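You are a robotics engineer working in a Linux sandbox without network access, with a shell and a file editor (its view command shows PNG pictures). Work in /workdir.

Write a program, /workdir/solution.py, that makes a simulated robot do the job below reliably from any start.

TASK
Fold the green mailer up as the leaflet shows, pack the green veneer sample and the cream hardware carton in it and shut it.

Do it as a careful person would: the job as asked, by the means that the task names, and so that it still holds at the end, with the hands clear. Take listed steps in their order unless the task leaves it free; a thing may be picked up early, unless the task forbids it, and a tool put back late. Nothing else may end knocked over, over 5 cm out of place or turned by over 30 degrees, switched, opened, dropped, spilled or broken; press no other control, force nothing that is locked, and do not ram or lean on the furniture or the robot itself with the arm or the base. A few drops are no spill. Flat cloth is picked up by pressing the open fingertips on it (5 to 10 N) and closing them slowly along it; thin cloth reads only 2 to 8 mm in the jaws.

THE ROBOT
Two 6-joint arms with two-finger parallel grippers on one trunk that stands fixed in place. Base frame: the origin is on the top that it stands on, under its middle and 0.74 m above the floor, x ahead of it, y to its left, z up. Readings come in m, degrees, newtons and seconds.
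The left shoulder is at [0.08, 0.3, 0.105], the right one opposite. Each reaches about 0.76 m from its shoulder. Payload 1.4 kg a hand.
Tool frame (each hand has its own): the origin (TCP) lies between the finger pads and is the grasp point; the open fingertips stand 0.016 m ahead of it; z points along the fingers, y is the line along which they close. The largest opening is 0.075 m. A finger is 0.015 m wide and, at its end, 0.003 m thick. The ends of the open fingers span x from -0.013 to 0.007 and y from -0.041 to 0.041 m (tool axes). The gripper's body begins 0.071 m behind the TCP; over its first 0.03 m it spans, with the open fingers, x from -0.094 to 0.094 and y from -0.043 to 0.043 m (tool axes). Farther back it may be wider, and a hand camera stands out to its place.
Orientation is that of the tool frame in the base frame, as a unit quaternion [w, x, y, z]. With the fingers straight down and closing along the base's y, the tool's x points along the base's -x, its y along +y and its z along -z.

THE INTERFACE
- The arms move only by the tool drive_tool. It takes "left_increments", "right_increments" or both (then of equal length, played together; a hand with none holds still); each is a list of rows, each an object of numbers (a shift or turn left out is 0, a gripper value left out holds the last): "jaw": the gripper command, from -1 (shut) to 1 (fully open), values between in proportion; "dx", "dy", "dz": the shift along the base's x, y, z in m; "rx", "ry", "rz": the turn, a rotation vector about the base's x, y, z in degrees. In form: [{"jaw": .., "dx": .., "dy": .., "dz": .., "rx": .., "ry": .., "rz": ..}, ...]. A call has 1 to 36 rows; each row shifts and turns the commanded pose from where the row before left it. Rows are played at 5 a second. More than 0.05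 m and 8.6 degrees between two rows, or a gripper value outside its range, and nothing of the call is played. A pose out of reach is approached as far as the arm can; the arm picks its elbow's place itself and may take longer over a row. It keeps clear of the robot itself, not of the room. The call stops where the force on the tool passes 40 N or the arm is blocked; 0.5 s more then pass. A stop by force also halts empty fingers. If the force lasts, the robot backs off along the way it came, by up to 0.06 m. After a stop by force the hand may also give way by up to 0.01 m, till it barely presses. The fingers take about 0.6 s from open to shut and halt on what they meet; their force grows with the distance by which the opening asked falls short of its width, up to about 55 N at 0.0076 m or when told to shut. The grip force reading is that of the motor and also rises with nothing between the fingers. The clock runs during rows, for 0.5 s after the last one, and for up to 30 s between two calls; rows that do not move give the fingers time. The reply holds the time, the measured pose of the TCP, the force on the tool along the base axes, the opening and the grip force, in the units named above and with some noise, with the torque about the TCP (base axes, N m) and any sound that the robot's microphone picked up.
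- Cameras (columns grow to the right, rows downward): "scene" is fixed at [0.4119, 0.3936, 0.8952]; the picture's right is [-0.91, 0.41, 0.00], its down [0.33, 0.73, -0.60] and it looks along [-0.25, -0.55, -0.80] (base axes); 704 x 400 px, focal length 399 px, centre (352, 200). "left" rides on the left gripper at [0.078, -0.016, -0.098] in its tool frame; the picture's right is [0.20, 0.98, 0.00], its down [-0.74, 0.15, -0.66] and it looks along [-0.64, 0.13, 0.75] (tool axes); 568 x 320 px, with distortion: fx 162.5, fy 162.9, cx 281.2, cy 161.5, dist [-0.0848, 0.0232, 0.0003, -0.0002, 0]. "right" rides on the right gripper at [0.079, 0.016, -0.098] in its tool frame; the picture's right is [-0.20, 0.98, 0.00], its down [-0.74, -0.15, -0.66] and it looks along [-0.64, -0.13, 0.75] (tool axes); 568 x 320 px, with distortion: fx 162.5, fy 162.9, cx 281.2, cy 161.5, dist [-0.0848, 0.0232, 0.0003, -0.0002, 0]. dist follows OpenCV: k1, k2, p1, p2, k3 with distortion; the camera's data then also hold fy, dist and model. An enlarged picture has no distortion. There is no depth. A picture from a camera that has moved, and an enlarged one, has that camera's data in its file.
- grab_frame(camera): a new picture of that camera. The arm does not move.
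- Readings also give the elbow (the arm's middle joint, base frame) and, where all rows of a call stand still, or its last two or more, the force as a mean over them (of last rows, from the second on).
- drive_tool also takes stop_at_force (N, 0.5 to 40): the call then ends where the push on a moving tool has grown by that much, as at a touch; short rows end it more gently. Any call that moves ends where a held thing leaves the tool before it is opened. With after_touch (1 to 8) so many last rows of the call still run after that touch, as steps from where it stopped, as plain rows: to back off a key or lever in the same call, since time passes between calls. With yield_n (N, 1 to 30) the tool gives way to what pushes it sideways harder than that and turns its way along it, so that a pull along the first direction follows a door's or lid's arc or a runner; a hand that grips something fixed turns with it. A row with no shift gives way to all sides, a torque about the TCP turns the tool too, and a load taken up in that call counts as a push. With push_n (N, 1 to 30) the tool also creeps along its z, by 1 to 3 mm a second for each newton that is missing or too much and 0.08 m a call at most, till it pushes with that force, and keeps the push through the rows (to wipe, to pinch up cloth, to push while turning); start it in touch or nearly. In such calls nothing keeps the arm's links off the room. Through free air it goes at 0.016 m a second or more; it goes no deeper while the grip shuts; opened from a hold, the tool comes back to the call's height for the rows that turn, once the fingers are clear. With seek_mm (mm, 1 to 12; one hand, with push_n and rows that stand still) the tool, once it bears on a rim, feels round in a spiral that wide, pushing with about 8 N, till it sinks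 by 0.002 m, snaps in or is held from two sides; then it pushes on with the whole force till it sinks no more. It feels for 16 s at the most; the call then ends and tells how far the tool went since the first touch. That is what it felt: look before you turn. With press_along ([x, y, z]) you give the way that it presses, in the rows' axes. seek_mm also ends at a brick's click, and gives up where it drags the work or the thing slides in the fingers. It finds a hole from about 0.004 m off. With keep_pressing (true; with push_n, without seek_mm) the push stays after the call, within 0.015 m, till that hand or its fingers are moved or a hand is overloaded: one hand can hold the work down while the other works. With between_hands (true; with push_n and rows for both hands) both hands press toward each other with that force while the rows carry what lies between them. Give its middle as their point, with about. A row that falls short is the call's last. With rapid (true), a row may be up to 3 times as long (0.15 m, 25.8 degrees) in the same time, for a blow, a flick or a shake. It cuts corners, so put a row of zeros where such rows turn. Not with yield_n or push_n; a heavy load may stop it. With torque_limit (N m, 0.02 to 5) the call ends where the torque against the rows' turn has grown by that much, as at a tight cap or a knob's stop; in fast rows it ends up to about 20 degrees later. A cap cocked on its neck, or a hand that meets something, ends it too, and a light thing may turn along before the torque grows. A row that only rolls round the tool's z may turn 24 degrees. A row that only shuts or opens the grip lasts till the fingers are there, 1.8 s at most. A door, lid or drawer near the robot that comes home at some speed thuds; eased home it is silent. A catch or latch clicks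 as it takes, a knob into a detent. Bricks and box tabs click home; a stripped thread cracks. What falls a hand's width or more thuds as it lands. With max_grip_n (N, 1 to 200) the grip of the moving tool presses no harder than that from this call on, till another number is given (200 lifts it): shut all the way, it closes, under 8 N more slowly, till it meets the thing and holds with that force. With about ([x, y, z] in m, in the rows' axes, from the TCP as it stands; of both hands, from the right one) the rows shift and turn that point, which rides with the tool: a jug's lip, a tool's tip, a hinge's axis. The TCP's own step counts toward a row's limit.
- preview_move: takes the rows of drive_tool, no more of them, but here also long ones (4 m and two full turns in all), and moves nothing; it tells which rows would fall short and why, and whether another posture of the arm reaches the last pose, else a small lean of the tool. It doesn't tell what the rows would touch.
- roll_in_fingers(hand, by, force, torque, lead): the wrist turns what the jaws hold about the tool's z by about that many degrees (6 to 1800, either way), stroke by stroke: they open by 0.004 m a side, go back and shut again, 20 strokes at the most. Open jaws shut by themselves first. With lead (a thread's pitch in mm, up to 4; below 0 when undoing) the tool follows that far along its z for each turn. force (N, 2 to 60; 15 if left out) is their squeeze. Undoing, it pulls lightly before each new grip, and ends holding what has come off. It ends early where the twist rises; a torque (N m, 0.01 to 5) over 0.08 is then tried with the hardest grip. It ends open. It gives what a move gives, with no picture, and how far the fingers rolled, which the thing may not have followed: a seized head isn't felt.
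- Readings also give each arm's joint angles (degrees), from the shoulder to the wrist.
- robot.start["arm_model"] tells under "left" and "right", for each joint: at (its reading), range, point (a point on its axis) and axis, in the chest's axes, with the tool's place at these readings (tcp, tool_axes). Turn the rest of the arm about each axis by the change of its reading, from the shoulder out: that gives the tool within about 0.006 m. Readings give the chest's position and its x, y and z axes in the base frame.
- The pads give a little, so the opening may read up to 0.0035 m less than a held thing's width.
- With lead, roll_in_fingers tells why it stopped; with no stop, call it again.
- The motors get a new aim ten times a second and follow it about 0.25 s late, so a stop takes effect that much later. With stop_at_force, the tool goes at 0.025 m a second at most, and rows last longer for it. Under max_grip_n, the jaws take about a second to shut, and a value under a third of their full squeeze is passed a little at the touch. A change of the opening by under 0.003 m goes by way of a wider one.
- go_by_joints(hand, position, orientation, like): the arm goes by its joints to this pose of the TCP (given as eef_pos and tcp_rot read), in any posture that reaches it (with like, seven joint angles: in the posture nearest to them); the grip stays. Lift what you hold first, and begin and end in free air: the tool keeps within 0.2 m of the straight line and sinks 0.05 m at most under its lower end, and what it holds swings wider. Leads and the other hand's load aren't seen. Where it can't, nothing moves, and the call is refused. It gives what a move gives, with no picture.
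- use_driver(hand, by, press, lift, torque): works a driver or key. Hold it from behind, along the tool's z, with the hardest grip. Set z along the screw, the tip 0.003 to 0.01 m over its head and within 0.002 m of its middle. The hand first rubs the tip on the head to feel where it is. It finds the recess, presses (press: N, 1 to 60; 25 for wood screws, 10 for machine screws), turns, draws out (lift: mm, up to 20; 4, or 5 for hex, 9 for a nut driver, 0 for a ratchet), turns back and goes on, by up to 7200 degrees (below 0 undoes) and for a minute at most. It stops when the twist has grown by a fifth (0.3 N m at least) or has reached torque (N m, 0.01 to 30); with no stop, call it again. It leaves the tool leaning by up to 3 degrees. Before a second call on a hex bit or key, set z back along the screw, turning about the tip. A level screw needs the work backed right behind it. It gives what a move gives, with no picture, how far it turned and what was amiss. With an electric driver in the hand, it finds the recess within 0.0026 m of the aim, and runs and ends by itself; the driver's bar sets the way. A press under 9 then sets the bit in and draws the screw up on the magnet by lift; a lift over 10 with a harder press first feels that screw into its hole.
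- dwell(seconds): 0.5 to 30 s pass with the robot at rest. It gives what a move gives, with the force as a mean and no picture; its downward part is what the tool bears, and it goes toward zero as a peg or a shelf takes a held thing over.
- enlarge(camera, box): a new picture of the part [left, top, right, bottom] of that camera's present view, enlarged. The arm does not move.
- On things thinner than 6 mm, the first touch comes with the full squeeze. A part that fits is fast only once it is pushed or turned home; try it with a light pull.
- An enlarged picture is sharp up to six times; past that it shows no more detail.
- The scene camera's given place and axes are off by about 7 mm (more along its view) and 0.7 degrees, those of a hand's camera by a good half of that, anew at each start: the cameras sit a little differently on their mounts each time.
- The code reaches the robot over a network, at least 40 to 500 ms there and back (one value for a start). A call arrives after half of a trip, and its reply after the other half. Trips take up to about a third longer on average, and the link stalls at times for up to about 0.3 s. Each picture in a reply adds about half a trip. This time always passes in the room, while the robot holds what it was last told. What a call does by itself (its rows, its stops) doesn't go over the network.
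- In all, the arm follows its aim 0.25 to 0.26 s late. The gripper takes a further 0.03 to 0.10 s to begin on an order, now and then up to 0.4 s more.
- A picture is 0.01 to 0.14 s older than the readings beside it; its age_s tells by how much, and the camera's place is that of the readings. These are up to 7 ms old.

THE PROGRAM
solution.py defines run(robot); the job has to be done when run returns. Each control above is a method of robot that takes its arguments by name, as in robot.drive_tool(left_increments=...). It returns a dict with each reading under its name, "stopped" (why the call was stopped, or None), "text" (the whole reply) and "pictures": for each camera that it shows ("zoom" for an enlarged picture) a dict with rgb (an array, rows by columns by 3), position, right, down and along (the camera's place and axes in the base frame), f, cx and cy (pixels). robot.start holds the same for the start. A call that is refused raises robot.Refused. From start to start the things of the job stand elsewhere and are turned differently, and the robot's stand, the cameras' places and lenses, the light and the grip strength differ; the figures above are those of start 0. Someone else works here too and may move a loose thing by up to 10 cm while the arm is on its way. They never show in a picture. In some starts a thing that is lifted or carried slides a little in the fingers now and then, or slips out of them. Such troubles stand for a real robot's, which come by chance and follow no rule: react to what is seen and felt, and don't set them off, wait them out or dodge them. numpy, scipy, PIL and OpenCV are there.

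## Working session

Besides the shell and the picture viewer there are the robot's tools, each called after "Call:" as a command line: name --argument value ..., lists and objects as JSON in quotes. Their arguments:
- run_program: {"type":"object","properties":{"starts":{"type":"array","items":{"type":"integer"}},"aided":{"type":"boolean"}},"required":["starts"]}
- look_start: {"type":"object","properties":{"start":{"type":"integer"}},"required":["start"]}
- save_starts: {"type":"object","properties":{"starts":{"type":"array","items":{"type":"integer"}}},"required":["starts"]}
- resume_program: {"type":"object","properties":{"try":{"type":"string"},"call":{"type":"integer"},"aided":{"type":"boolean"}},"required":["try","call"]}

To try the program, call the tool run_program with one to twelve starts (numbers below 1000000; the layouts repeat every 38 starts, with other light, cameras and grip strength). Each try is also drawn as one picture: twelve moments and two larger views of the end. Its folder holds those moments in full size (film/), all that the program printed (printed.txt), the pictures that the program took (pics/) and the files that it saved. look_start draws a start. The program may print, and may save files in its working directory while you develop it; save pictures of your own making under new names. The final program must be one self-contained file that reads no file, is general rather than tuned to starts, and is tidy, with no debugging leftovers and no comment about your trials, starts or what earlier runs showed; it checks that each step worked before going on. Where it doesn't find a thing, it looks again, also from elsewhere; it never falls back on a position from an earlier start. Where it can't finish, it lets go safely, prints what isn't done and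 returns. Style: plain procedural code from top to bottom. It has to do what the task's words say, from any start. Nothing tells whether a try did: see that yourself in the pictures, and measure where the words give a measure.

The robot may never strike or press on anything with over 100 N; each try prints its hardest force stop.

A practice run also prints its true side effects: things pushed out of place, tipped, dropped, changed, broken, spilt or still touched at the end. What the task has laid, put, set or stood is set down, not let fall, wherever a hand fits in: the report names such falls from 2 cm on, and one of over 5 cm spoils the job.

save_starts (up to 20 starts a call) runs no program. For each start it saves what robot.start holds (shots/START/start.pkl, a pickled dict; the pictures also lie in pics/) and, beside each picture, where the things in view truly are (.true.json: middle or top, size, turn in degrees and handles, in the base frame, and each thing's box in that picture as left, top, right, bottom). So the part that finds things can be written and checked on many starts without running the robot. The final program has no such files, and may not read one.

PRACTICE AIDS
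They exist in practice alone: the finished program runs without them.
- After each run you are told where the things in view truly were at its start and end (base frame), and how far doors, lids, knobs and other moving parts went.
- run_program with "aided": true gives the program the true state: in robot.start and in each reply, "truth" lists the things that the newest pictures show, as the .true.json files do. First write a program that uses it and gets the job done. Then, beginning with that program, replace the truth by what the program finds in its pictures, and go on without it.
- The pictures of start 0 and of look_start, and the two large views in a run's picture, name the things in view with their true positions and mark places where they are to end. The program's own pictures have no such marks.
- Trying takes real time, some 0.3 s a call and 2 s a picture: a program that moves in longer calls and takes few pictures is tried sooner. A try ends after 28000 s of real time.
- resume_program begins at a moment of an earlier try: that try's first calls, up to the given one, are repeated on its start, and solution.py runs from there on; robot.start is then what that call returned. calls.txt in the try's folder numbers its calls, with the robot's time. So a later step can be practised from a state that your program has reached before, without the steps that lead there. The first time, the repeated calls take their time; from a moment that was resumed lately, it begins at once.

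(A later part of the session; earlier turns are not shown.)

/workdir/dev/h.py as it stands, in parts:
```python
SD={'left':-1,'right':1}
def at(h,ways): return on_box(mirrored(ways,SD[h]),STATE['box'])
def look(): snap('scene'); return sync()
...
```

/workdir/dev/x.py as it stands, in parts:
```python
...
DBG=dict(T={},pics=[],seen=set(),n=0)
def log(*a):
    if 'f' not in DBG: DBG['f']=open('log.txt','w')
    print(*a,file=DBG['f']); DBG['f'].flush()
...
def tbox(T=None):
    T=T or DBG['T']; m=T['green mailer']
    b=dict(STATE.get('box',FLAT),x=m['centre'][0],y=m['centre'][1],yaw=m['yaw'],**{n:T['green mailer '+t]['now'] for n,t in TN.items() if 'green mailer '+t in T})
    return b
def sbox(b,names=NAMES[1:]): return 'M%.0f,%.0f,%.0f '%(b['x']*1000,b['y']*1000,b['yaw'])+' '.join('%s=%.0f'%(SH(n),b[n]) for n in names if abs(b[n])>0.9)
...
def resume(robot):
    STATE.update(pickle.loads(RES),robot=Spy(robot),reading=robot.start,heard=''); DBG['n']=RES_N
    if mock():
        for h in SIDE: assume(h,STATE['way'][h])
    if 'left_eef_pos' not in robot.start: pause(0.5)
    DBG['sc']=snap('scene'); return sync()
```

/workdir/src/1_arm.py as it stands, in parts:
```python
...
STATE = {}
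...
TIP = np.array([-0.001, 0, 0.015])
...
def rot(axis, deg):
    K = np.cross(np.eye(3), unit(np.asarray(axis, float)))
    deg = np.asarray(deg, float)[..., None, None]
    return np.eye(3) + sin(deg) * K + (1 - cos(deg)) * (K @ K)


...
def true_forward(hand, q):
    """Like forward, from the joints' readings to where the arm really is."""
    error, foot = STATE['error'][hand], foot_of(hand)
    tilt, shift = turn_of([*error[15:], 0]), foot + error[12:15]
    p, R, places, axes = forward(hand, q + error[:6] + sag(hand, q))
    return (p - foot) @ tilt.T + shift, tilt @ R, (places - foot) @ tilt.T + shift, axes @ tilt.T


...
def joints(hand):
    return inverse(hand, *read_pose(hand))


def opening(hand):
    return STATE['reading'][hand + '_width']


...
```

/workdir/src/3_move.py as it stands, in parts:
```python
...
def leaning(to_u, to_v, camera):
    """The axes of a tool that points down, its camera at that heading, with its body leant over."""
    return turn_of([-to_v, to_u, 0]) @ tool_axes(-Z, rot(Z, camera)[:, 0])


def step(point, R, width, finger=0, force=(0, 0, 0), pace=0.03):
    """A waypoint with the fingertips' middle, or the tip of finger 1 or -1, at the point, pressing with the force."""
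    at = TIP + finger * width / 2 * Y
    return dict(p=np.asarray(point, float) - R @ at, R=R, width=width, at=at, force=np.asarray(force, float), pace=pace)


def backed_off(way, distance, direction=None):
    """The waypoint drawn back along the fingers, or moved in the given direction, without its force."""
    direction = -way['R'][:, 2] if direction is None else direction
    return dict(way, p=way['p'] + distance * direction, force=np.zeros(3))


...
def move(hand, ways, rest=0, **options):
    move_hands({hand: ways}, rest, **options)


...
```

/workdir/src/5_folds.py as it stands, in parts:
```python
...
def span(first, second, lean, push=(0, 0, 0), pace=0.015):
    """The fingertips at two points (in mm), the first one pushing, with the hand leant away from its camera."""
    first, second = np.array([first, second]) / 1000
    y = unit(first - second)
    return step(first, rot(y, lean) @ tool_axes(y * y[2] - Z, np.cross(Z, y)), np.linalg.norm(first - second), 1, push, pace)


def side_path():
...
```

View /workdir/runs/038_start26/film.png

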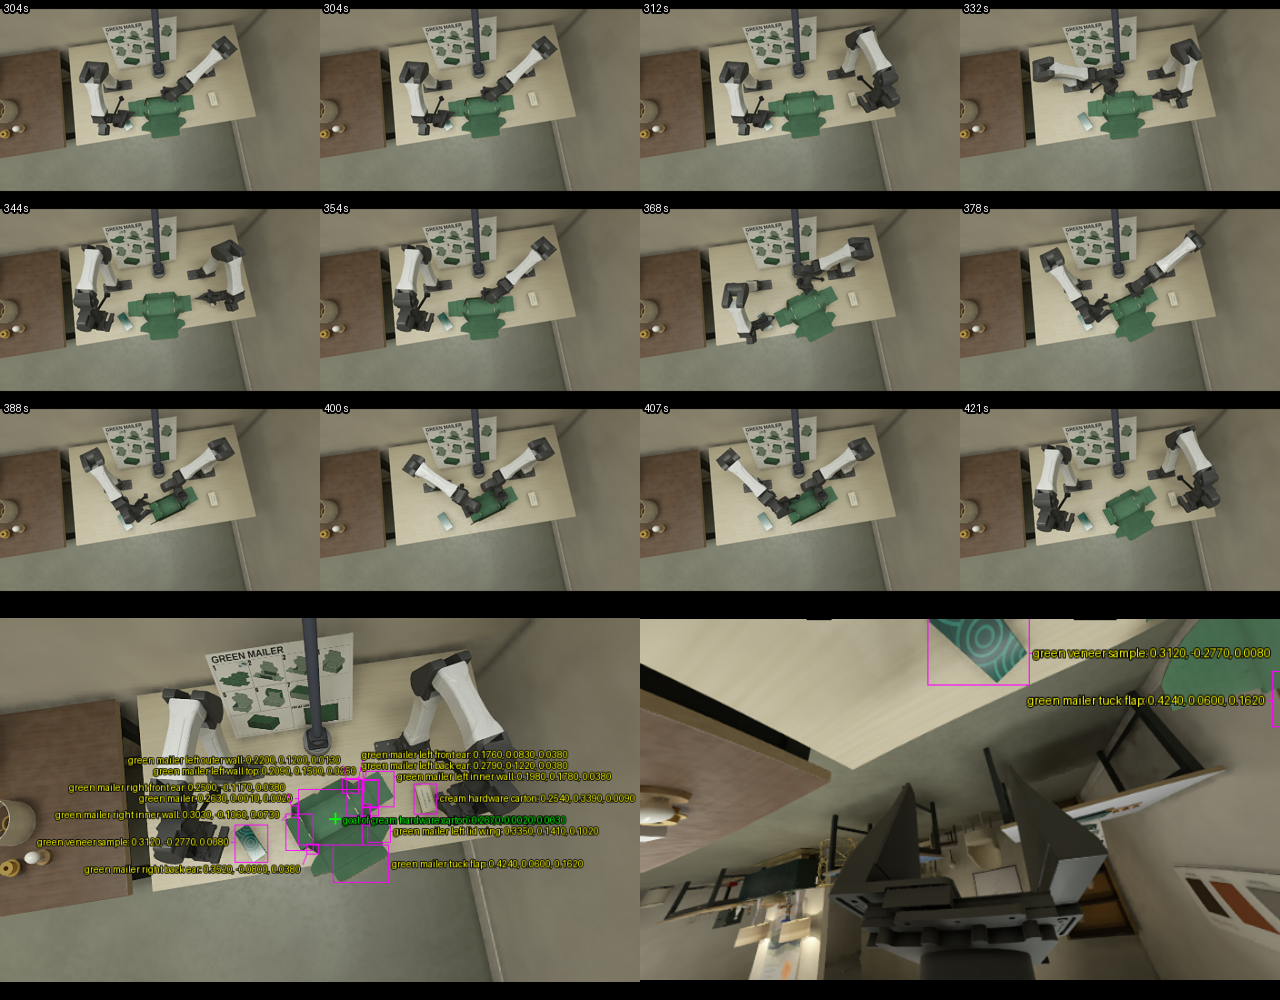

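```bash
cd /workdir && cat src/1_arm.py src/2_box.py src/3_move.py src/6_steps.py
```

```text
"""Fold the green mailer, pack the veneer sample and the hardware carton in it and shut it.

Lengths are in metres and angles in degrees. The mailer's own axes are u (along the front wall),
v (toward the lid) and z; a name that ends in + or - is the panel on that side of u.
"""
from itertools import product

import cv2
import numpy as np
from scipy.spatial.transform import Rotation

X, Y, Z = np.eye(3)
SIDE = {'left': 1.0, 'right': -1.0}
OTHER = {'left': 'right', 'right': 'left'}
STATE = {}


class Trouble(Exception):
    """A step could not be done."""


# ---------------------------------------------------------------- the arms

JOINT_LOW = np.array([-148, -88, 24, -88, 2, -118.])
JOINT_HIGH = np.array([173, 118, 175, 88, 178, 118.])
MOTOR_GIVE = np.degrees(1 / np.array([80, 80, 80, 10, 10, 10.]))    # degrees per N m
LINK_GIVE = np.array([0.06, 0.06, 0.04, 0.58, 0.7, 0.7])            # the same, unseen by the motors
TIP = np.array([-0.001, 0, 0.015])
OPEN = 0.075
# An arm's errors: six joint offsets, the camera's shift and turn, the foot's shift and tilt.
ERROR_GUESS = np.r_[np.zeros(16), -1.0]
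ERROR_SPREAD = np.r_[1.2, 0.8, 0.8, 2.5, 2.5, 2.5, [0.004] * 3, [0.35] * 3, 0.012, 0.004, 0.003, 0.4, 0.6]


def sin(deg):
    return np.sin(np.radians(deg))


def cos(deg):
    return np.cos(np.radians(deg))


def unit(v):
    return v / np.linalg.norm(v, axis=-1, keepdims=True)


def rot(axis, deg):
    K = np.cross(np.eye(3), unit(np.asarray(axis, float)))
    deg = np.asarray(deg, float)[..., None, None]
    return np.eye(3) + sin(deg) * K + (1 - cos(deg)) * (K @ K)


def turn_of(vector):
    return Rotation.from_rotvec(vector, degrees=True).as_matrix()


def turn_between(R0, R1):
    return Rotation.from_matrix(R1 @ np.swapaxes(R0, -1, -2)).as_rotvec(degrees=True)


def foot_of(hand):
    return np.array([0.06, 0.3 * SIDE[hand], 0.105])


def forward(hand, q):
    """The TCP's place and axes, and each joint's place and axis, for one or many postures."""
    s, q = SIDE[hand], np.moveaxis(np.asarray(q, float), -1, 0)
    swing = rot(Z, -s * q[0])
    pitch = swing @ rot(Y, q[1] + q[2] + q[3] - 180)
    lean = pitch @ rot(X, s * (q[4] - 90))
    R = lean @ rot(Z, s * q[5]) * [-1, 1, -1]
    shoulder = foot_of(hand) + swing @ [0.02, 0, 0]
    elbow = shoulder + swing @ rot(Y, q[1]) @ [0, 0, 0.264]
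    wrist = elbow + swing @ rot(Y, q[1] + q[2] - 90) @ [0.245, 0, 0.06]
    knuckle = wrist + pitch @ [0, 0, -0.074]
    places = np.stack([shoulder - swing @ [0.02, 0, 0], shoulder, elbow, wrist, knuckle, knuckle], -2)
    axes = np.stack([-s * swing @ Z, swing @ Y, swing @ Y, swing @ Y, s * pitch @ X, s * lean @ Z], -2)
    return knuckle + R @ [0.044, 0, 0.1663], R, places, axes


def inverse(hand, p, R):
    """The joint angles for a pose of the TCP; out of reach, the elbow's falls below its range."""
    s = SIDE[hand]
    w = p - R @ [0.044, 0, 0.1663] - foot_of(hand)
    swing = np.arctan2(w[..., 1], w[..., 0])
    M = rot(Z, -np.degrees(swing)) @ R * [-1, 1, -1]
    pitch = np.arctan2(M[..., 0, 2], M[..., 2, 2])
    lean = np.arcsin(np.clip(-M[..., 1, 2], -1, 1))
    roll = np.arctan2(M[..., 1, 0], M[..., 1, 1])
    r = np.hypot(w[..., 0], w[..., 1]) - 0.02 + 0.074 * np.sin(pitch)
    z = w[..., 2] + 0.074 * np.cos(pitch)
    upper, fore = 0.264, np.hypot(0.245, 0.06)
    c = (r * r + z * z - upper ** 2 - fore ** 2) / (2 * upper * fore)
    bend = np.arccos(np.clip(c, -1, 1))
    shoulder = np.arctan2(r, z) - np.arctan2(fore * np.sin(bend), upper + fore * np.cos(bend))
    elbow = bend + np.arctan2(0.06, 0.245)
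    return np.degrees(np.stack([-s * swing, shoulder, elbow - np.maximum(c - 1, 0),
                                pitch - shoulder - elbow + np.pi, np.pi / 2 + s * lean, s * roll], -1))


def joint_room(q):
    return np.minimum(q - JOINT_LOW, JOINT_HIGH - q).min(-1)


def joint_torques(places, axes, point, force):
    return (np.cross(point[..., None, :] - places, force[..., None, :]) * axes).sum(-1)


def sag(hand, q):
    """How far the arm's weight bends each joint beyond its reading."""
    p, R, places, axes = forward(hand, q)
    loads = ((1.4, places[..., 1:3, :].mean(-2)), (1.0, places[..., 2:4, :].mean(-2)),
             (0.45, places[..., 4, :] + 0.04 * SIDE[hand] * axes[..., 4, :]),
             (0.4, p + R @ [-0.044, 0, -0.16]), (0.7, p + R @ [-0.035, 0, -0.09]))
    return LINK_GIVE * sum(joint_torques(places, axes, middle, -9.8 * mass * Z) * (np.arange(6) <= link + 1)
                           for link, (mass, middle) in enumerate(loads))


def true_forward(hand, q):
    """Like forward, from the joints' readings to where the arm really is."""
    error, foot = STATE['error'][hand], foot_of(hand)
    tilt, shift = turn_of([*error[15:], 0]), foot + error[12:15]
    p, R, places, axes = forward(hand, q + error[:6] + sag(hand, q))
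    return (p - foot) @ tilt.T + shift, tilt @ R, (places - foot) @ tilt.T + shift, axes @ tilt.T


def true_inverse(hand, p, R):
    error, foot = STATE['error'][hand], foot_of(hand)
    tilt = turn_of([*error[15:], 0])
    q = inverse(hand, (p - foot - error[12:15]) @ tilt + foot, tilt.T @ R) - error[:6]
    return q - sag(hand, q)


def read_pose(hand):
    w, *xyz = STATE['reading'][hand + '_tcp_rot']
    return np.array(STATE['reading'][hand + '_eef_pos'], float), Rotation.from_quat([*xyz, w]).as_matrix()


def joints(hand):
    return inverse(hand, *read_pose(hand))


def opening(hand):
    return STATE['reading'][hand + '_width']


def with_radii(middles, radii):
    return np.concatenate([middles, np.broadcast_to(np.array(radii)[:, None], middles.shape[:-1] + (1,))], -1)


def tool_balls(hand, p, R, width):
    """Balls (x, y, z, radius) that cover the two fingers (4 each), the gripper's body and its camera."""
    w, s = width / 2 + 0.003, SIDE[hand]
    finger = np.array([[-0.002, w, 0.009, 0.007], [-0.011, w, -0.010, 0.018],
                       [-0.02, w, -0.04, 0.027], [-0.068, w, -0.05, 0.027]])
    tool = np.vstack([finger, finger * [1, -1, 1, 1],
                      [[-0.025, 0, -0.085, 0.048], [-0.06, 0, -0.085, 0.048], [-0.044, 0, -0.13, 0.04],
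                       [-0.044, 0, -0.166, 0.045], [0.015, 0, -0.13, 0.02], [0.05, -0.01 * s, -0.122, 0.02],
                       [0.083, -0.016 * s, -0.106, 0.024]]])
    return with_radii(p[..., None, :] + tool[:, :3] @ np.swapaxes(R, -1, -2), tool[:, 3])


def arm_balls(hand, q, width):
    """Balls that cover the hand (the first 15), the upper arm (6) and the forearm."""
    p, R, places, axes = true_forward(hand, q)
    shoulder, elbow, wrist, knuckle = (places[..., j, :] for j in (1, 2, 3, 4))
    bend = elbow + 0.057 * (wrist - elbow) + 0.231 * np.cross(wrist - elbow, axes[..., 2, :])
    links = [shoulder + (elbow - shoulder) * t for t in np.linspace(0, 1, 6)]
    links += [bend + (wrist - bend) * t for t in np.linspace(0.2, 1, 5)] + [knuckle + 0.065 * SIDE[hand] * axes[..., 4, :]]
    radii = [0.065] + [0.045] * 4 + [0.058] + [0.045] * 5 + [0.048]
    return np.concatenate([tool_balls(hand, p, R, width), with_radii(np.stack(links, -2), radii)], -2)


# ---------------------------------------------------------------- the mailer and what stands round it

CARD = 0.003
POST = np.array([[0, 0, z, 0.05 if z < 0.1 else 0.028] for z in np.arange(0.02, 0.9, 0.03)])


def make_panels():
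    """The flat blank: for each panel its parent, a point on its hinge, the hinge's axis and its outline."""
    def strip(u, v0, v1):
        return [(-u, v0), (u, v0), (u, v1), (-u, v1)]
    tuck = [(-82, 227), (82, 227), (82, 260.3), (79.2, 270.8), (71.5, 278.5), (61, 281.3),
            (-61, 281.3), (-71.5, 278.5), (-79.2, 270.8), (-82, 260.3)]
    ear = [(95.2, 59.6), (143.5, 59.6), (147, 63.2), (147, 99.6), (122, 113.4), (95.2, 115.2)]
    wing = [(87.3, 120.3), (95.6, 121.4), (102, 124), (111, 130), (121, 140.3), (129.5, 152),
            (138, 166.3), (138, 201.8), (87.3, 220.2)]
    table = [('base', None, (0, 0), (1, 0), strip(98.3, -56.5, 56.5)),
             ('front', 'base', (0, -56.5), (-1, 0), strip(95.2, -117.3, -56.5)),
             ('back', 'base', (0, 56.5), (1, 0), strip(95.2, 56.5, 117.5)),
             ('lid', 'back', (0, 117.5), (1, 0), strip(87.3, 117.5, 227)),
             ('tuck', 'lid', (0, 227), (1, 0), tuck)]
    for s, tag in ((1, '+'), (-1, '-')):
        for name, parent, outline in (
                ('outer', 'base', [(98.3, -57.6), (159.7, -57.6), (159.7, 57.6), (98.3, 57.6)]),
                ('top', 'outer' + tag, [(159.7, -53.6), (166.2, -53.6), (166.2, 53.6), (159.7, 53.6)]),
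                ('inner', 'top' + tag, [(166.2, -53.3), (224.8, -50.6), (224.8, 50.6), (166.2, 53.3)]),
                ('front ear', 'front', [(u, -v) for u, v in ear[::-1]]),
                ('back ear', 'back', ear), ('wing', 'lid', wing)):
            hinge = min(u for u, v in outline)
            table.append((name + tag, parent, (s * hinge, 0), (0, -s), [(s * u, v) for u, v in outline][::s]))
    panels = {}
    for name, parent, hinge, axis, outline in table:
        outline = np.array(outline) / 1000
        normals = unit(np.roll(outline, -1, 0) - outline) @ [[0, -1], [1, 0]]
        panels[name] = dict(parent=parent, hinge=np.array([*hinge, 1.5]) / 1000, axis=np.array([*axis, 0.]),
                            outline=outline, normals=normals, limits=(normals * outline).sum(1))
    return panels


PANELS = make_panels()
NAMES = list(PANELS)
FLAT = dict({name: 0.0 for name in NAMES[1:]}, x=0.0, y=0.0, yaw=0.0)


def panel_frames(box):
    """Where each panel is: the turn and shift from the flat blank's axes to the base frame."""
    frames = {'base': (rot(Z, box['yaw']), np.array([box['x'], box['y'], 0]))}
    for name in NAMES[1:]:
        panel = PANELS[name]
        R, t = frames[panel['parent']]
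        turn = rot(panel['axis'], box[name])
        frames[name] = (R @ turn, t + R @ (panel['hinge'] - turn @ panel['hinge']))
    return frames


def beyond_outline(name, points):
    return (points[..., :2] @ PANELS[name]['normals'].T - PANELS[name]['limits']).max(-1)


def card_distance(frames, points, names=NAMES):
    distance = np.inf
    for name in names:
        flat = (points - frames[name][1]) @ frames[name][0]
        distance = np.minimum(distance, np.hypot(np.maximum(beyond_outline(name, flat), 0), flat[..., 2] - CARD / 2))
    return distance - CARD / 2


def ball_gap(balls, others):
    """The least gap between each set of balls and the others."""
    c, o = balls[..., :3], others[:, :3]
    squares = (c * c).sum(-1)[..., None] - 2 * c @ o.T + (o * o).sum(-1)
    return (np.sqrt(np.maximum(squares, 0)) - balls[..., 3:] - others[:, 3]).min((-1, -2), initial=1)


def arm_room(hand, q, width, box=None, other=None):
    """The least gap between the arm and itself, the post, the things, and if given the mailer and the other arm."""
    balls = arm_balls(hand, q, width)
    c, r = balls[..., :3], balls[..., 3]
    own = np.linalg.norm(c[..., :15, None, :] - c[..., None, 15:20, :], axis=-1)
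    foot = [[*foot_of(hand)[:2], 0.03, 0.045]]
    gaps = [(own - r[..., :15, None] - r[..., None, 15:20]).min((-1, -2)) + 0.01,
            ball_gap(balls[..., :15, :], np.array(foot)),
            ball_gap(np.delete(balls, 15, -2), np.vstack([POST, STATE['obstacles']])),
            (c[..., 2] - r)[..., 10:].min(-1)]
    if box is not None:
        gaps += [np.delete(card_distance(panel_frames(box), c) - r, 15, -1).min(-1), (c[..., 2] - r).min(-1) - 0.012]
    if other is not None:
        gaps.append(ball_gap(balls, other) - 0.005)
    return np.min(gaps, 0)


# ---------------------------------------------------------------- moving

def tool_axes(along, camera_side):
    """The tool's axes from the way its fingers point and the side that its camera is on."""
    z = unit(np.asarray(along, float))
    x = unit(camera_side - z * (z @ camera_side))
    return np.column_stack([x, np.cross(z, x), z])


def leaning(to_u, to_v, camera):
    """The axes of a tool that points down, its camera at that heading, with its body leant over."""
    return turn_of([-to_v, to_u, 0]) @ tool_axes(-Z, rot(Z, camera)[:, 0])


def step(point, R, width, finger=0, force=(0, 0, 0), pace=0.03):
    """A waypoint with the fingertips' middle, or the tip of finger 1 or -1, at the point, pressing with the force."""
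    at = TIP + finger * width / 2 * Y
    return dict(p=np.asarray(point, float) - R @ at, R=R, width=width, at=at, force=np.asarray(force, float), pace=pace)


def backed_off(way, distance, direction=None):
    """The waypoint drawn back along the fingers, or moved in the given direction, without its force."""
    direction = -way['R'][:, 2] if direction is None else direction
    return dict(way, p=way['p'] + distance * direction, force=np.zeros(3))


def placed(ways, R, t):
    return [dict(way, p=t + R @ way['p'], R=R @ way['R'], force=R @ way['force']) for way in ways]


def on_box(ways, box):
    return placed(ways, rot(Z, box['yaw']), np.array([box['x'], box['y'], 0]))


def mirrored(ways, side):
    """The waypoints for the mailer's + side, turned into those for the given side."""
    M = np.array([side, 1, 1.])
    return [dict(way, p=way['p'] * M, R=M[:, None] * way['R'] * [1, side, 1], at=way['at'] * [1, side, 1],
                 force=way['force'] * M) for way in ways]


def between(a, b, share):
    way = {key: a[key] + (b[key] - a[key]) * share for key in ('p', 'width', 'at', 'force', 'pace')}
    return dict(way, R=turn_of(turn_between(a['R'], b['R']) * share) @ a['R'])


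def postures(hand, ways):
    """The joint commands for the waypoints: the soft joints are aimed past them to make the force."""
    p, R, at, force = (np.array([way[key] for way in ways]) for key in ('p', 'R', 'at', 'force'))
    q = true_inverse(hand, p, R)
    places, axes = true_forward(hand, q)[2:]
    torques = joint_torques(places, axes, p + np.einsum('nij,nj->ni', R, at), force)
    return q + (MOTOR_GIVE + LINK_GIVE) * torques


def take_pose(hand):
    """Take the pose where the hand stands as the one last commanded."""
    STATE['command'][hand] = joints(hand)
    p, R = true_forward(hand, joints(hand))[:2]
    STATE['way'][hand] = step(p + R @ TIP, R, opening(hand))


def settle(hand):
    """Command the hand's pose outright, so that the next shifts start from a known pose."""
    p, R = forward(hand, STATE['command'][hand])[:2]
    x, y, z, w = Rotation.from_matrix(R).as_quat()
    STATE['reading'] = STATE['robot'].go_by_joints(hand=hand, position=p.tolist(), orientation=[w, x, y, z],
                                                   like=np.insert(STATE['command'][hand], 2, 0).tolist())


def play(tracks, **options):
    """Send each hand's postures and openings, one a row."""
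    rows = {}
    for hand, (q, widths) in tracks.items():
        if joint_room(q[-1]) < 0 or joint_room(q).min() < min(0, joint_room(STATE['command'][hand])) - 0.5:
            raise Trouble('the %s arm cannot reach a pose' % hand)
        p, R = forward(hand, np.vstack([STATE['command'][hand], q]))[:2]
        numbers = np.c_[np.diff(p, axis=0), turn_between(R[:-1], R[1:]), np.clip(np.array(widths) / OPEN * 2 - 1, -1, 1)]
        rows[hand] = [dict(zip(('dx', 'dy', 'dz', 'rx', 'ry', 'rz', 'jaw'), row)) for row in numbers.tolist()]
    for first in range(0, len(q), 36):
        reply = STATE['robot'].drive_tool(**{hand + '_increments': rows[hand][first:first + 36] for hand in rows}, **options)
        STATE['reading'] = reply
        STATE['heard'] += reply['text']
        if reply['stopped'] or 'out of reach' in reply['text']:
            for hand in tracks:
                take_pose(hand)
            raise Trouble('a move was cut short (%s)' % (reply['stopped'] or 'out of reach'))
    for hand, (q, widths) in tracks.items():
        STATE['command'][hand] = q[-1]


def move_hands(paths, rest=0, **options):
    """Take the hands through their waypoints together, on straight lines."""
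    fine = {hand: [STATE['way'][hand]] for hand in paths}
    for goals in zip(*paths.values()):
        legs = [(hand, fine[hand][-1], goal) for hand, goal in zip(paths, goals)]
        count = max(max(np.linalg.norm(b['p'] - a['p']), np.linalg.norm(turn_between(a['R'], b['R'])) / 250,
                        abs(b['width'] - a['width'])) / b['pace'] + np.linalg.norm(b['force'] - a['force']) / 5
                    for _, a, b in legs)
        for hand, a, b in legs:
            fine[hand] += [between(a, b, share) for share in np.linspace(0, 1, int(count + 0.99) + 1)[1:-1]] + [b]
    fine = {hand: ways[1:] + ways[-1:] * rest for hand, ways in fine.items()}
    play({hand: (postures(hand, ways), [way['width'] for way in ways]) for hand, ways in fine.items()}, **options)
    for hand, ways in fine.items():
        STATE['way'][hand] = ways[-1]


def move(hand, ways, rest=0, **options):
    move_hands({hand: ways}, rest, **options)


def route(hand, goal, width):
    """Postures that lead through free air to the goal, or None."""
    start, other = STATE['command'][hand], arm_balls(OTHER[hand], joints(OTHER[hand]), OPEN)

    def room(q):
        return arm_room(hand, q, width, STATE['box'], other)
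    first, last = np.minimum(room(np.array([start, goal])) - 0.002, 0.02)

    def free(q):
        away = [abs(q - end).max(-1) * 0.0006 for end in (start, goal)]
        return (room(q) > np.minimum(0.02, np.minimum(first + away[0], last + away[1]))).all(0)
    if free(np.linspace(start, goal, 50)):
        return [start, goal]
    rng = np.random.default_rng(0)
    for spread in (10, 15, 20, 25, 30, 40, 50):
        ends = np.linspace(start, goal, 9)[rng.integers(0, 4, (150, 2)) + [0, 5]]
        bends = np.clip(ends + spread * (rng.normal(size=(150, 1, 6)) + 0.5 * rng.normal(size=ends.shape)),
                        JOINT_LOW + 4, JOINT_HIGH - 4)
        tries = np.concatenate([0 * bends[:, :1] + start, bends, 0 * bends[:, :1] + goal], 1)
        for count in (2, 7):
            tries = tries[free(np.linspace(tries[:, :-1], tries[:, 1:], count)).all(1)]
        for corners in tries[np.argsort(abs(np.diff(tries, axis=1)).max(2).sum(1))]:
            if free(np.linspace(corners[:-1], corners[1:], 40)).all():
                return list(corners)
    return None


def travel(hand, way):
    """Go through free air to the waypoint."""
    corners = route(hand, postures(hand, [way])[0], max(way['width'], opening(hand)))
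    if corners is None:
        raise Trouble('the %s arm finds no free way' % hand)
    q = np.vstack([np.linspace(a, b, 100) for a, b in zip(corners, corners[1:])])
    p, R = forward(hand, q)[:2]
    effort = np.max([np.linalg.norm(np.diff(p, axis=0), axis=1) / 0.04, abs(np.diff(q, axis=0)).max(1) / 9,
                     np.linalg.norm(turn_between(R[:-1], R[1:]), axis=1) / 8], 0)
    effort = np.r_[0, np.cumsum(effort)]
    marks = np.linspace(0, effort[-1], int(effort[-1]) + 2)[1:]
    q = np.column_stack([np.interp(marks, effort, column) for column in q.T])
    play({hand: (q, [STATE['way'][hand]['width']] * (len(q) // 3) + [way['width']] * (len(q) - len(q) // 3))})
    STATE['way'][hand] = way


def visit(hand, ways, **options):
    travel(hand, ways[0])
    move(hand, ways[1:], **options)


def let_go(hand):
    """Open the fingers a little and draw them back."""
    take_pose(hand)
    way = dict(STATE['way'][hand], width=min(OPEN, opening(hand) + 0.02))
    for distance in (0.07, 0.04, 0.02, 0):
        away = backed_off(way, distance, unit(Z - 2 * way['R'][:, 2]))
        if joint_room(postures(hand, [away])[0]) > 0:
            return move(hand, [way, way, away])


def pause(seconds):
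    STATE['reading'] = STATE['robot'].dwell(seconds=seconds)


# ---------------------------------------------------------------- the steps

def hand_room(ways, box, names):
    """The least gap between a hand, fingertips aside, and the named panels."""
    hand = 'left'
    return min((card_distance(panel_frames(box), balls[:, :3], names) - balls[:, 3]).min()
               for balls in (tool_balls(hand, way['p'], way['R'], way['width']) for way in ways))


def slide(poses):
    """Press on the mailer's bottom and slide it through the poses, as far as one stroke goes."""
    box, best = STATE['box'], (-1, None, None)
    raised = [name for name in NAMES if sum(box.get(n, 0) for n in ancestors(name)) > 10]
    for turn in range(0, 360, 15):
        press = step(CARD * Z, tool_axes(-Z, rot(Z, turn)[:, 0]), OPEN, force=-8 * Z, pace=0.025)
        ways = [on_box([press], pose)[0] for pose in poses]
        if raised and hand_room(ways[:1], box, raised) < 0.006:
            continue
        for hand in SIDE:
            q = postures(hand, [backed_off(way, 0.04) for way in ways])
            room = np.minimum.accumulate(np.minimum(joint_room(q) - 4, 1000 * arm_room(hand, q, OPEN) - 5))
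            count = (room > 0).sum()
            if count and count + min(room[count - 1], 20) / 40 > best[0]:
                best = (count + min(room[count - 1], 20) / 40, hand, ways[:count])
    _, hand, ways = best
    if hand is None:
        raise Trouble('no hand reaches the mailer')
    visit(hand, [backed_off(ways[0], 0.04), backed_off(ways[0], 0.008), dict(ways[0], pace=0.004)] + ways
          + [ways[-1], backed_off(ways[-1], 0), backed_off(ways[-1], 0.04)])
    STATE['box'] = dict(box, **{key: poses[len(ways) - 1][key] for key in ('x', 'y', 'yaw')})
    return hand, len(ways)


def poses_through(*places):
    rows = [np.array(places[:1], float)]
    for a, b in zip(np.array(places, float), np.array(places[1:], float)):
        rows.append(np.linspace(a, b, 2 + int(max(np.linalg.norm((b - a)[:2]) / 0.02, abs(b - a)[2] / 6)))[1:])
    return [dict(x=x, y=y, yaw=yaw) for x, y, yaw in np.vstack(rows)]


def carry(poses):
    """Take the mailer by its front wall and slide it through the poses, as far as one stroke goes."""
    box, best = STATE['box'], (0, None, None)
    for hand, side, lean, wall in product(SIDE, (1, -1), (-25, 0, 25), (70, 90, 105)):
        hold = on_panel(grip(0, -0.078, 90 + lean, side), 'front', FLAT, front=wall)
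        ways = [on_box([hold], pose)[0] for pose in poses]
        q = np.array([postures(hand, [backed_off(way, distance) for way in ways]) for distance in (0, 0.06)])
        room = np.minimum.accumulate(np.minimum(joint_room(q) - 3, 1000 * arm_room(hand, q, OPEN) - 8).min(0))
        count = (room > 0).sum()
        if count and count + min(room[count - 1], 20) / 40 > best[0]:
            best = (count + min(room[count - 1], 20) / 40, hand, ways[:count])
    _, hand, ways = best
    if hand is None:
        raise Trouble('no hand reaches the front wall')
    first, last = dict(ways[0], width=OPEN), dict(ways[-1], width=OPEN)
    visit(hand, [backed_off(first, 0.06), first] + ways[:1] * 4 + ways + [last, last, backed_off(last, 0.06)], max_grip_n=200)
    STATE['box'] = dict(box, **poses[len(ways) - 1])
    return hand, len(ways)
```

```bash
cd /workdir && cat dev/opt.py dev/lib.py; cat mo rs lg mk; cat tmp/old_side.py; tail -22 runs/038_start26/calls.txt | cut -c1-200
```

```text
exec(open('/workdir/dev/lib.py').read())
from functools import lru_cache
from scipy.optimize import differential_evolution
def seg(a,b,d=4): a,b=np.array(a,float),np.array(b,float); return np.linspace(a,b,max(2,int(np.linalg.norm(b-a)/d)+1))
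@lru_cache(99)
def cloud(w,s=-1):
    """balls in the tool frame, mm"""
    P=[]
    for z in (16,13,10,6,2,-2,-6,-10,-15,-20,-25,-30,-35,-40,-45,-50,-57):
        x0=np.interp(-z,[-16,0,20,37,47,51],[-4,-19,-38,-55,-75,-95]); t=np.interp(-z,[-16,0,12,20,35,50,58],[3,4.5,7,10,16,22,24])
        for sg in(1,-1):
            for y in ((w/2+t,) if w<3 else (w/2,w/2+t)): P.append(seg((x0,sg*y,z),(8,sg*y,z),5 if z>-12 else 9))
    for z in(-58,-72,-86):
        c=[(-96,-44,z),(8,-44,z),(8,44,z),(-96,44,z)]
        for a,b in zip(c,c[1:]+c[:1]): P.append(seg(a,b,9))
    P=np.vstack(P); P=np.c_[P,0*P[:,0]]
    B=[(-44,0,-100,29),(-44,0,-125,29),(-80,0,-95,18),(-44,0,-166,42),(85,-16*s,-108,17)]+[(*p,5) for p in seg((-15,0,-122),(70,-16*s,-112),10)]
    return np.vstack([P,B])/1000
def pts(way,s=-1):
    c=cloud(round(way['width']*1000),s); return way['p']+c[:,:3]@way['R'].T,c[:,3]
def gaps(way,box,s=-1,names=NAMES):
    P,r=pts(way,s); F=panel_frames(box); d={n:1000*(card_distance(F,P,[n])-r).min() for n in names}; d['table']=1000*(P[:,2]-r).min(); return d
def touch(way,box,name,s=-1,face=-1):
    """shift the way along the panel's normal till the hand just touches its outer (face -1) side; returns way, contact (flat mm), shift"""
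    R,t=panel_frames(box)[name]; P,r=pts(way,s); f=(P-t)@R; ins=(beyond_outline(name,f)<r+0.001); depth=np.where(ins,-face*(f[:,2]-CARD/2)+CARD/2+r,-9); i=depth.argmax()
    return dict(way,p=way['p']+face*depth[i]*R[:,2]),1000*f[i,:2],1000*depth[i]
def fine(ways,boxes,n=3):
    W,B=[ways[0]],[boxes[0]]
    for a,b,c,d in zip(ways,ways[1:],boxes,boxes[1:]):
        for s in np.linspace(0,1,n+1)[1:]: W.append(between(a,b,s)); B.append({k:c[k]+(d[k]-c[k])*s for k in c})
    return W,B
def reach(h,ways,pose,other=None):
    b=dict(zip(('x','y','yaw'),pose)); w=on_box(ways,b); q=inverse(h,np.array([a['p'] for a in w]),np.array([a['R'] for a in w])); j=joint_room(q).min()
    o=None if other is None else arm_balls(OTHER[h],postures(OTHER[h],on_box([other],b))[0],0)
    return min(j,1000*arm_room(h,q,0,None,o).min()+5) if j>-10 else j
def tip(way): return np.round(1000*(way['p']+way['R']@TIP)).astype(int)
def optimise(f,bounds,it=25,pop=8,seed=0):
    r=differential_evolution(lambda x:-f(x),bounds,maxiter=it,popsize=pop,seed=seed,polish=False,tol=0); return np.round(r.x)
def soft(v): v=np.minimum(np.array(v,float),30); return v.min()+0.15*v.mean()
A=(.24,0,-90)
def why(h,way,pose,other=None):
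    b=dict(zip(('x','y','yaw'),pose)); w=on_box([way],b)[0]; q=inverse(h,w['p'],w['R']); m=np.minimum(q-JOINT_LOW,JOINT_HIGH-q); B=arm_balls(h,q,way['width'])
    L=[(m.min(),'J%d'%(m.argmin()+1))]
    def pair(a,b,n,k=0): d=1000*(np.linalg.norm(a[:,None,:3]-b[:,:3],axis=2)-a[:,3:]-b[:,3]); L.append((d.min()+k,n+'%d,%d'%np.unravel_index(d.argmin(),d.shape)))
    pair(B[:15],B[15:20],'own',15); pair(B,POST,'post',5); pair(B[:15],np.array([[*foot_of(h)[:2],0.03,0.045]]),'foot',5); L.append((1000*(B[10:,2]-B[10:,3]).min()+5,'table'))
    if other is not None: pair(B,arm_balls(OTHER[h],postures(OTHER[h],on_box([other],b))[0],0),'oth')
    return '%d%s'%min(L)
import glob as _g
for _f in sorted(_g.glob('/workdir/src/*.py'))+['/workdir/dev/x.py']: exec(compile(open(_f).read(),_f,'exec'))
STATE.update(error={h:ERROR_GUESS for h in SIDE},command={},way={},mount={},heard='',obstacles=np.zeros((0,4)),doubt={n:[0.01]*3+[4]*3 for n in('left','right','scene')})
def grid(xs,ys,ws): return np.stack(np.meshgrid(xs,ys,ws,indexing='ij'),-1)
def scan(h,ways,G,w=0):
    """min(joint room, arm room mm+5) of box-frame ways over pose grid G"""
    p=np.array([a['p'] for a in ways]); R=np.array([a['R'] for a in ways]); g=G.reshape(-1,3); B=rot(Z,g[:,2])[:,None]
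    q=inverse(h,(B@p[...,None])[...,0]+np.c_[g[:,:2],0*g[:,0]][:,None],B@R); m=joint_room(q).min(1); ok=m>0
    if ok.any(): m[ok]=np.minimum(m[ok],1000*arm_room(h,q[ok],w).min(1)+5)
    return m.reshape(G.shape[:-1])
def show(S,G):
    for j in range(G.shape[1])[::-1]: print('%5.2f'%G[0,j,0,1],' | '.join(''.join('.' if v<3 else str(min(9,int(v//3))) for v in S[i,j]) for i in range(G.shape[0])))
#!/bin/bash
# build + mock: ./mo START files...
s=$1; shift; cd /workdir; ./mk "$@" && python3 dev/mock.py $s; grep -E -B3 'Error|Trouble|Refused' tmp/mock/log.txt | cut -c1-160; grep -E 'TROUBLE|^@' tmp/mock/log.txt | cut -c1-200; true
#!/usr/bin/env python3
import sys,glob,pickle
d=glob.glob('/workdir/runs/%03d_*%s'%(int(sys.argv[1]),sys.argv[3] if len(sys.argv)>3 else ''))[0]; n=int(sys.argv[2])
open('/workdir/dev/res.py','w').write('RES=%r\nRES_N=%d\n'%(pickle.load(open(d+'/states.pkl','rb'))[n],n))
#!/bin/bash
if [ -z "$1" ] || [ "$1" = "-" ]; then n=$(ls /workdir/runs | tail -1 | cut -c1-3); else n=$(printf %03d $1); fi
for d in /workdir/runs/${n}_*$2; do echo "== $(basename $d)"; sed 's/  */ /g; s/\[ /[/g; s/ \]/]/g; s/stops so far: [0-9]*, the hardest at [0-9]* N//' $d/log.txt; done
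#!/bin/bash
cd /workdir; if [ -z "$1" ]; then cat src/*.py > solution.py; else cat src/*.py dev/x.py "$@" > solution.py; fi
def side_path():
    """A finger goes under the + side flap and raises it, then rolls it in while the other finger backs the outer wall."""
    def way(u, z, lean, width, finger, push=(0, 0), pace=0.02, turn=0):
        return step(np.array([u, -22 - 10 * turn, z]) / 1000, rot(Y, lean) @ leaning(0, 20 * turn - 20, -90 - 85 * turn),
                    width / 1000, finger, [push[0], 0, push[1]], pace)
    inner = -np.sign(leaning(0, 0, -90)[0, 1])
    return [way(245, 70, 35, 0, 0, turn=1), way(242, 20, 35, 0, 0, turn=1), way(202, 20, 37, 0, 0, turn=1),
            way(192, 42, 45, 0, 0, turn=1), way(164, 70, 48, 0, 0, (-0.7, 0.7), turn=0.8),
            way(135, 84, 45, 0, 0, (-1.2, 0.5), turn=0.4), way(108, 91, 40, 0, 0, (-2, 0)), way(102, 91, 40, 48, inner, (-2, 0)),
            way(79, 88, 40, 48, inner, (-2, -2), 0.012), way(102, 40, 38, 48, -inner, (0, -3), 0.012),
            way(101, 32, 20, 38, -inner, (0, -3), 0.012), way(101, 25, 8, 24, -inner, (0, -2), 0.012),
            way(95, 20, 3, 0, 0, (0, 0), 0.012)]


167 377.6 s drive_tool
168 377.7 s grab_frame
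169 380.6 s drive_tool
170 384.9 s drive_tool
171 385.0 s grab_frame
172 387.4 s drive_tool
173 387.6 s grab_frame
174 395.6 s drive_tool
175 397.1 s drive_tool
176 397.2 s grab_frame
177 399.8 s drive_tool
178 399.9 s grab_frame
179 407.3 s drive_tool
180 407.5 s grab_frame
181 409.2 s drive_tool
182 409.4 s enlarge
183 411.9 s drive_tool
184 412.1 s grab_frame
185 414.2 s drive_tool
186 417.8 s drive_tool
187 420.9 s drive_tool
188 421.1 s enlarge
```

```bash
cd /workdir && cat > tmp/r.py <<'E'
exec(open('/workdir/dev/lib.py').read())
import sys,glob
d=glob.glob('runs/%03d_*'%int(sys.argv[1]))[0]; P=pickle.load(open(d+'/pics.pkl','rb')); S=pickle.load(open(d+'/states.pkl','rb')); h=sys.argv[2]
for n,c,p,r,T in P:
    if str(n) in sys.argv[3:]:
        STATE.update(pickle.loads(S[n]),reading=r); b=tbox(T); B=rot(Z,b['yaw']); p,R=true_forward(h,joints(h))[:2]; w=opening(h)
        print(n,[np.round(1000*(p+R@(TIP+s*w/2*Y)-[b['x'],b['y'],0])@B) for s in(1,-1)],'w%.1f'%(1000*w),r[h+'_grip_force'],np.round(np.array(r[h+'_contact_force'])@B),np.round(R[:,2]@B,2),sbox(b))
E
python3 tmp/r.py 38 right 173 174 175 176 177 178; ls runs/038_start26 runs/038_start26/pics | head -50; sed -n 170,178p runs/038_start26/calls.txt
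```

```text
173 [array([85., -7., 80.]), array([ 90., -64.,  49.])] w64.9 1.6 [2. 0. 4.] [-0.57  0.35 -0.74] M257,8,-73 F=86 B=88 L=-1 T=-1 o+=90 t+=29 i+=19 fe+=90 be+=90 o-=13 t-=1 i-=1 fe-=61 be-=86 w-=26
176 [array([ 80., -27.,  30.]), array([ 99., -27.,  28.])] w18.7 54.4 [ 5. -3.  7.] [-0.08  0.34 -0.94] M258,8,-73 F=84 B=88 L=-1 T=-1 o+=89 t+=90 i+=74 fe+=89 be+=89 o-=16 t-=1 i-=1 fe-=60 be-=85 w-=26
178 [array([ 81., -44.,  75.]), array([112., -44.,  74.])] w30.3 0.2 [ 1. -0. -0.] [-0.04  0.34 -0.94] M258,8,-73 F=62 B=88 L=-1 T=-1 o+=69 t+=60 i+=43 fe+=78 be+=87 o-=20 t-=1 i-=1 fe-=60 be-=85 w-=26
runs/038_start26:
a.png
b.png
calls.txt
film
film.png
log.txt
pics
pics.pkl
printed.txt
solution.py
states.pkl

runs/038_start26/pics:
175_scene.json
175_scene.png
176_scene.json
176_scene.png
179_scene.json
179_scene.png
182_scene.json
182_scene.png
188_scene.json
188_scene.png
190_scene.json
190_scene.png
193_scene.json
193_scene.png
196_scene.json
196_scene.png
199_scene.json
199_scene.png
205_scene.json
205_scene.png
210_scene.json
210_scene.png
213_scene.json
213_scene.png
215_scene.json
215_scene.png
218_scene.json
218_scene.png
220_scene.json
220_scene.png
222_scene.json
222_scene.png
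224_zoom.json
224_zoom.png
226_scene.json
226_scene.png
170 384.9 s drive_tool
171 385.0 s grab_frame
172 387.4 s drive_tool
173 387.6 s grab_frame
174 395.6 s drive_tool
175 397.1 s drive_tool
176 397.2 s grab_frame
177 399.8 s drive_tool
178 399.9 s grab_frame
```

```bash
cd /workdir
cat >> dev/h.py <<'E'
def tips(h,tag=''):
    look(); b=tbox(); s='+-'[h=='left']; B=rot(Z,b['yaw']); p,R=true_forward(h,joints(h))[:2]; w=opening(h); r=STATE['reading']
    log('#%d'%DBG['n'],tag,*[np.round(1000*(p+R@(TIP+k*SD[h]*w/2*Y)-[b['x'],b['y'],0])@B).astype(int) for k in(1,-1)],'w%.1f g%.0f'%(1000*w,r[h+'_grip_force']),np.round(np.array(r[h+'_contact_force'])@B).astype(int),'o%.0f t%.0f i%.0f F%.0f B%.0f'%(b['outer'+s],b['top'+s],b['inner'+s],b['front'],b['back']))
E
cat > dev/x4.py <<'E'
def main(robot):
    resume(robot); h='right'; P=side_path()
    for w in P[8:14]+[span((71,-18,28),(102,-18,22),-18,(0,0,-3)),span((72,-12,13),(102,-12,10),-15,(0,0,-3))]+[span((u,-12,10+(101-u)*.1),(101,-12,10),-15) for u in (78,82,86,90,94)]:
        move(h,at(h,[w]),rest=1); tips(h)
    move(h,at(h,[step([.095,-.012,.01],leaning(2,-15,-90),0)]),rest=3); tips(h,'shut')
    g=dict(STATE['way'][h],width=0.03); move(h,[g,g,backed_off(g,0.07)]); tips(h,'off')
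E
./rs 38 173; ./mo 26 dev/res.py dev/h.py dev/x4.py
```

```text
mock: sim 21 s, 17 calls, cpu 0.1 s
```

Call:
resume_program --try "038_start26" --call 173 --aided true

```text
start 26: the program ran to its end; ended at 409 s after 20 calls; force stops 0; side effects: sample box left back ear is still touched; sample box right side is still touched; picture: runs/039_start26/film.png
truly, at the start (base frame, m): green mailer middle [0.246, -0.018, 0.002], turned 49.0 degrees; green veneer sample middle [0.312, -0.277, 0.008], turned -155.0 degrees; green mailer inside top [0.243, -0.016, 0.003], turned 49.0 degrees; cream hardware carton middle [0.254, 0.339, 0.009], turned 5.0 degrees; green mailer right inner wall middle [0.373, 0.131, 0.002], turned to 0.0 degrees (shut 90.0, open 0.0); green mailer right wall top middle [0.352, 0.105, 0.002], turned to 0.0 degrees (shut 90.0, open 0.0); green mailer left front ear middle [0.233, -0.165, 0.002], turned to -0.0 degrees (shut 90.0, open 0.0); green mailer right back ear middle [0.259, 0.128, 0.002], turned to 0.0 degrees (shut 90.0, open 0.0); green mailer right outer wall middle [0.33, 0.08, 0.002], turned to -0.0 degrees (shut 90.0, open 0.0); green mailer front wall middle [0.312, -0.075, 0.002], turned to 0.0 degrees (shut 90.0, open 0.0); green mailer right lid wing middle [0.186, 0.177, 0.002], turned to 0.0 degrees (shut 90.0, open 0.0); green mailer right front ear middle [0.389, 0.017, 0.002], turned to -0.0 degrees (shut 90.0, open 0.0); green mailer left outer wall middle [0.162, -0.116, 0.002], turned to -0.0 degrees (shut 90.0, open 0.0); green mailer left wall top middle [0.14, -0.142, 0.002], turned to 0.0 degrees (shut 90.0, open 0.0); green mailer left inner wall middle [0.118, -0.167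, 0.002], turned to 0.0 degrees (shut 90.0, open 0.0); green mailer back wall middle [0.18, 0.038, 0.002], turned to -0.0 degrees (shut 90.0, open 0.0)
truly, at the end (base frame, m): green mailer middle [0.269, 0.008, 0.003], turned -69.0 degrees; green veneer sample middle [0.312, -0.277, 0.008], turned -155.0 degrees; green mailer inside top [0.273, 0.009, 0.005], turned -69.0 degrees; cream hardware carton middle [0.254, 0.339, 0.009], turned 5.0 degrees; green mailer right front ear middle [0.268, -0.094, 0.035], turned to 89.8 degrees (shut 90.0, open 0.0); green mailer left back ear middle [0.264, 0.112, 0.035], turned to 81.6 degrees (shut 90.0, open 0.0); green mailer right outer wall middle [0.303, -0.084, 0.034], turned to 89.8 degrees (shut 90.0, open 0.0); green mailer right inner wall middle [0.3, -0.077, 0.037], turned to 108.8 degrees (shut 90.0, open 0.0); green mailer left outer wall middle [0.223, 0.127, 0.013], turned to 18.8 degrees (shut 90.0, open 0.0); green mailer right wall top middle [0.301, -0.082, 0.066], turned to 69.6 degrees (shut 90.0, open 0.0); green mailer left front ear middle [0.193, 0.094, 0.034], turned to 59.8 degrees (shut 90.0, open 0.0); green mailer left wall top middle [0.211, 0.157, 0.024], turned to 0.9 degrees (shut 90.0, open 0.0); green mailer right back ear middle [0.333, -0.069, 0.035], turned to 89.5 degrees (shut 90.0, open 0.0); green mailer left lid wing middle [0.277, 0.126, 0.122], turned to 26.0 degrees (shut 90.0, open 0.0); green mailer left inner wall middle [0.2, 0.186, 0.036], turned to 1.0 degrees (shut 90.0, open 0.0); green mailer front wall middle [0.211, -0.014, 0.031], turned to 82.1 degrees (shut 90.0, open 0.0)
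truly, parts that move: green mailer right inner wall turns from 90 (shut) to 0 (open) degrees: 0 at the start, 0 to 108.8 on the way, 108.8 at the end; green mailer right wall top turns from 90 (shut) to 0 (open) degrees: 0 at the start, 0 to 91.6 on the way, 69.6 at the end; green mailer left front ear turns from 90 (shut) to 0 (open) degrees: -0 at the start, -0 to 63.3 on the way, 59.8 at the end; green mailer right back ear turns from 90 (shut) to 0 (open) degrees: 0 at the start, 0 to 93.8 on the way, 89.5 at the end; green mailer right outer wall turns from 90 (shut) to 0 (open) degrees: -0 at the start, -0 to 90.5 on the way, 89.8 at the end; green mailer front wall turns from 90 (shut) to 0 (open) degrees: 0 at the start, 0 to 90 on the way, 82.1 at the end; green mailer right lid wing turns from 90 (shut) to 0 (open) degrees: 0 at the start, -0.5 to 0 on the way, -0.5 at the end; green mailer right front ear turns from 90 (shut) to 0 (open) degrees: -0 at the start, -0 to 90.2 on the way, 89.8 at the end
```

```bash
cd /workdir && ./lg
```

```text
== 039_start26
#176 [77 -9 68] [86 -65 41] w62.4 g1 [3 -3 5] o90 t80 i15 F87 B88
#178 [66 -11 59] [79 -66 37] w60.7 g0 [-1 2 3] o87 t90 i21 F84 B88
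#180 [66 -14 59] [96 -70 36] w67.2 g1 [-2 1 2] o87 t90 i20 F84 B88
#182 [67 -18 58] [116 -49 31] w64.6 g1 [-1 2 2] o87 t90 i18 F84 B88
#184 [72 -27 54] [103 -27 35] w35.7 g2 [-2 1 3] o88 t91 i28 F84 B88
#186 [71 -27 44] [102 -27 31] w34.2 g1 [0 0 2] o88 t92 i45 F84 B88
#188 [71 -24 25] [102 -24 19] w32.0 g1 [-1 -1 1] o89 t91 i63 F84 B88
#190 [72 -21 11] [101 -21 7] w30.1 g0 [-1 0 2] o89 t92 i69 F84 B88
#192 [77 -19 11] [101 -20 8] w23.6 g8 [1 -1 -1] o89 t87 i79 F84 B88
 ! 193 stopped in row 2 (right hand): the held thing left the tool; the commanded pose is now the measured one
h,[w]),rest=1); tips(h)
 File "solution.py", line 372, in move
 move_hands({hand: ways}, rest, **options)
 File "solution.py", line 366, in move_hands
 play({hand: (postures(hand, ways), [way['width'] for way in ways]) for hand, ways in fine.items()}, **options)
 File "solution.py", line 894, in play
 _play(tracks,**o)
 File "solution.py", line 350, in play
 raise Trouble('a move was cut short (%s)' % (reply['stopped'] or 'out of reach'))
<run_path>.Trouble: a move was cut short (stopped in row 2 (right hand): the held thing left the tool; the commanded pose is now the measure
```

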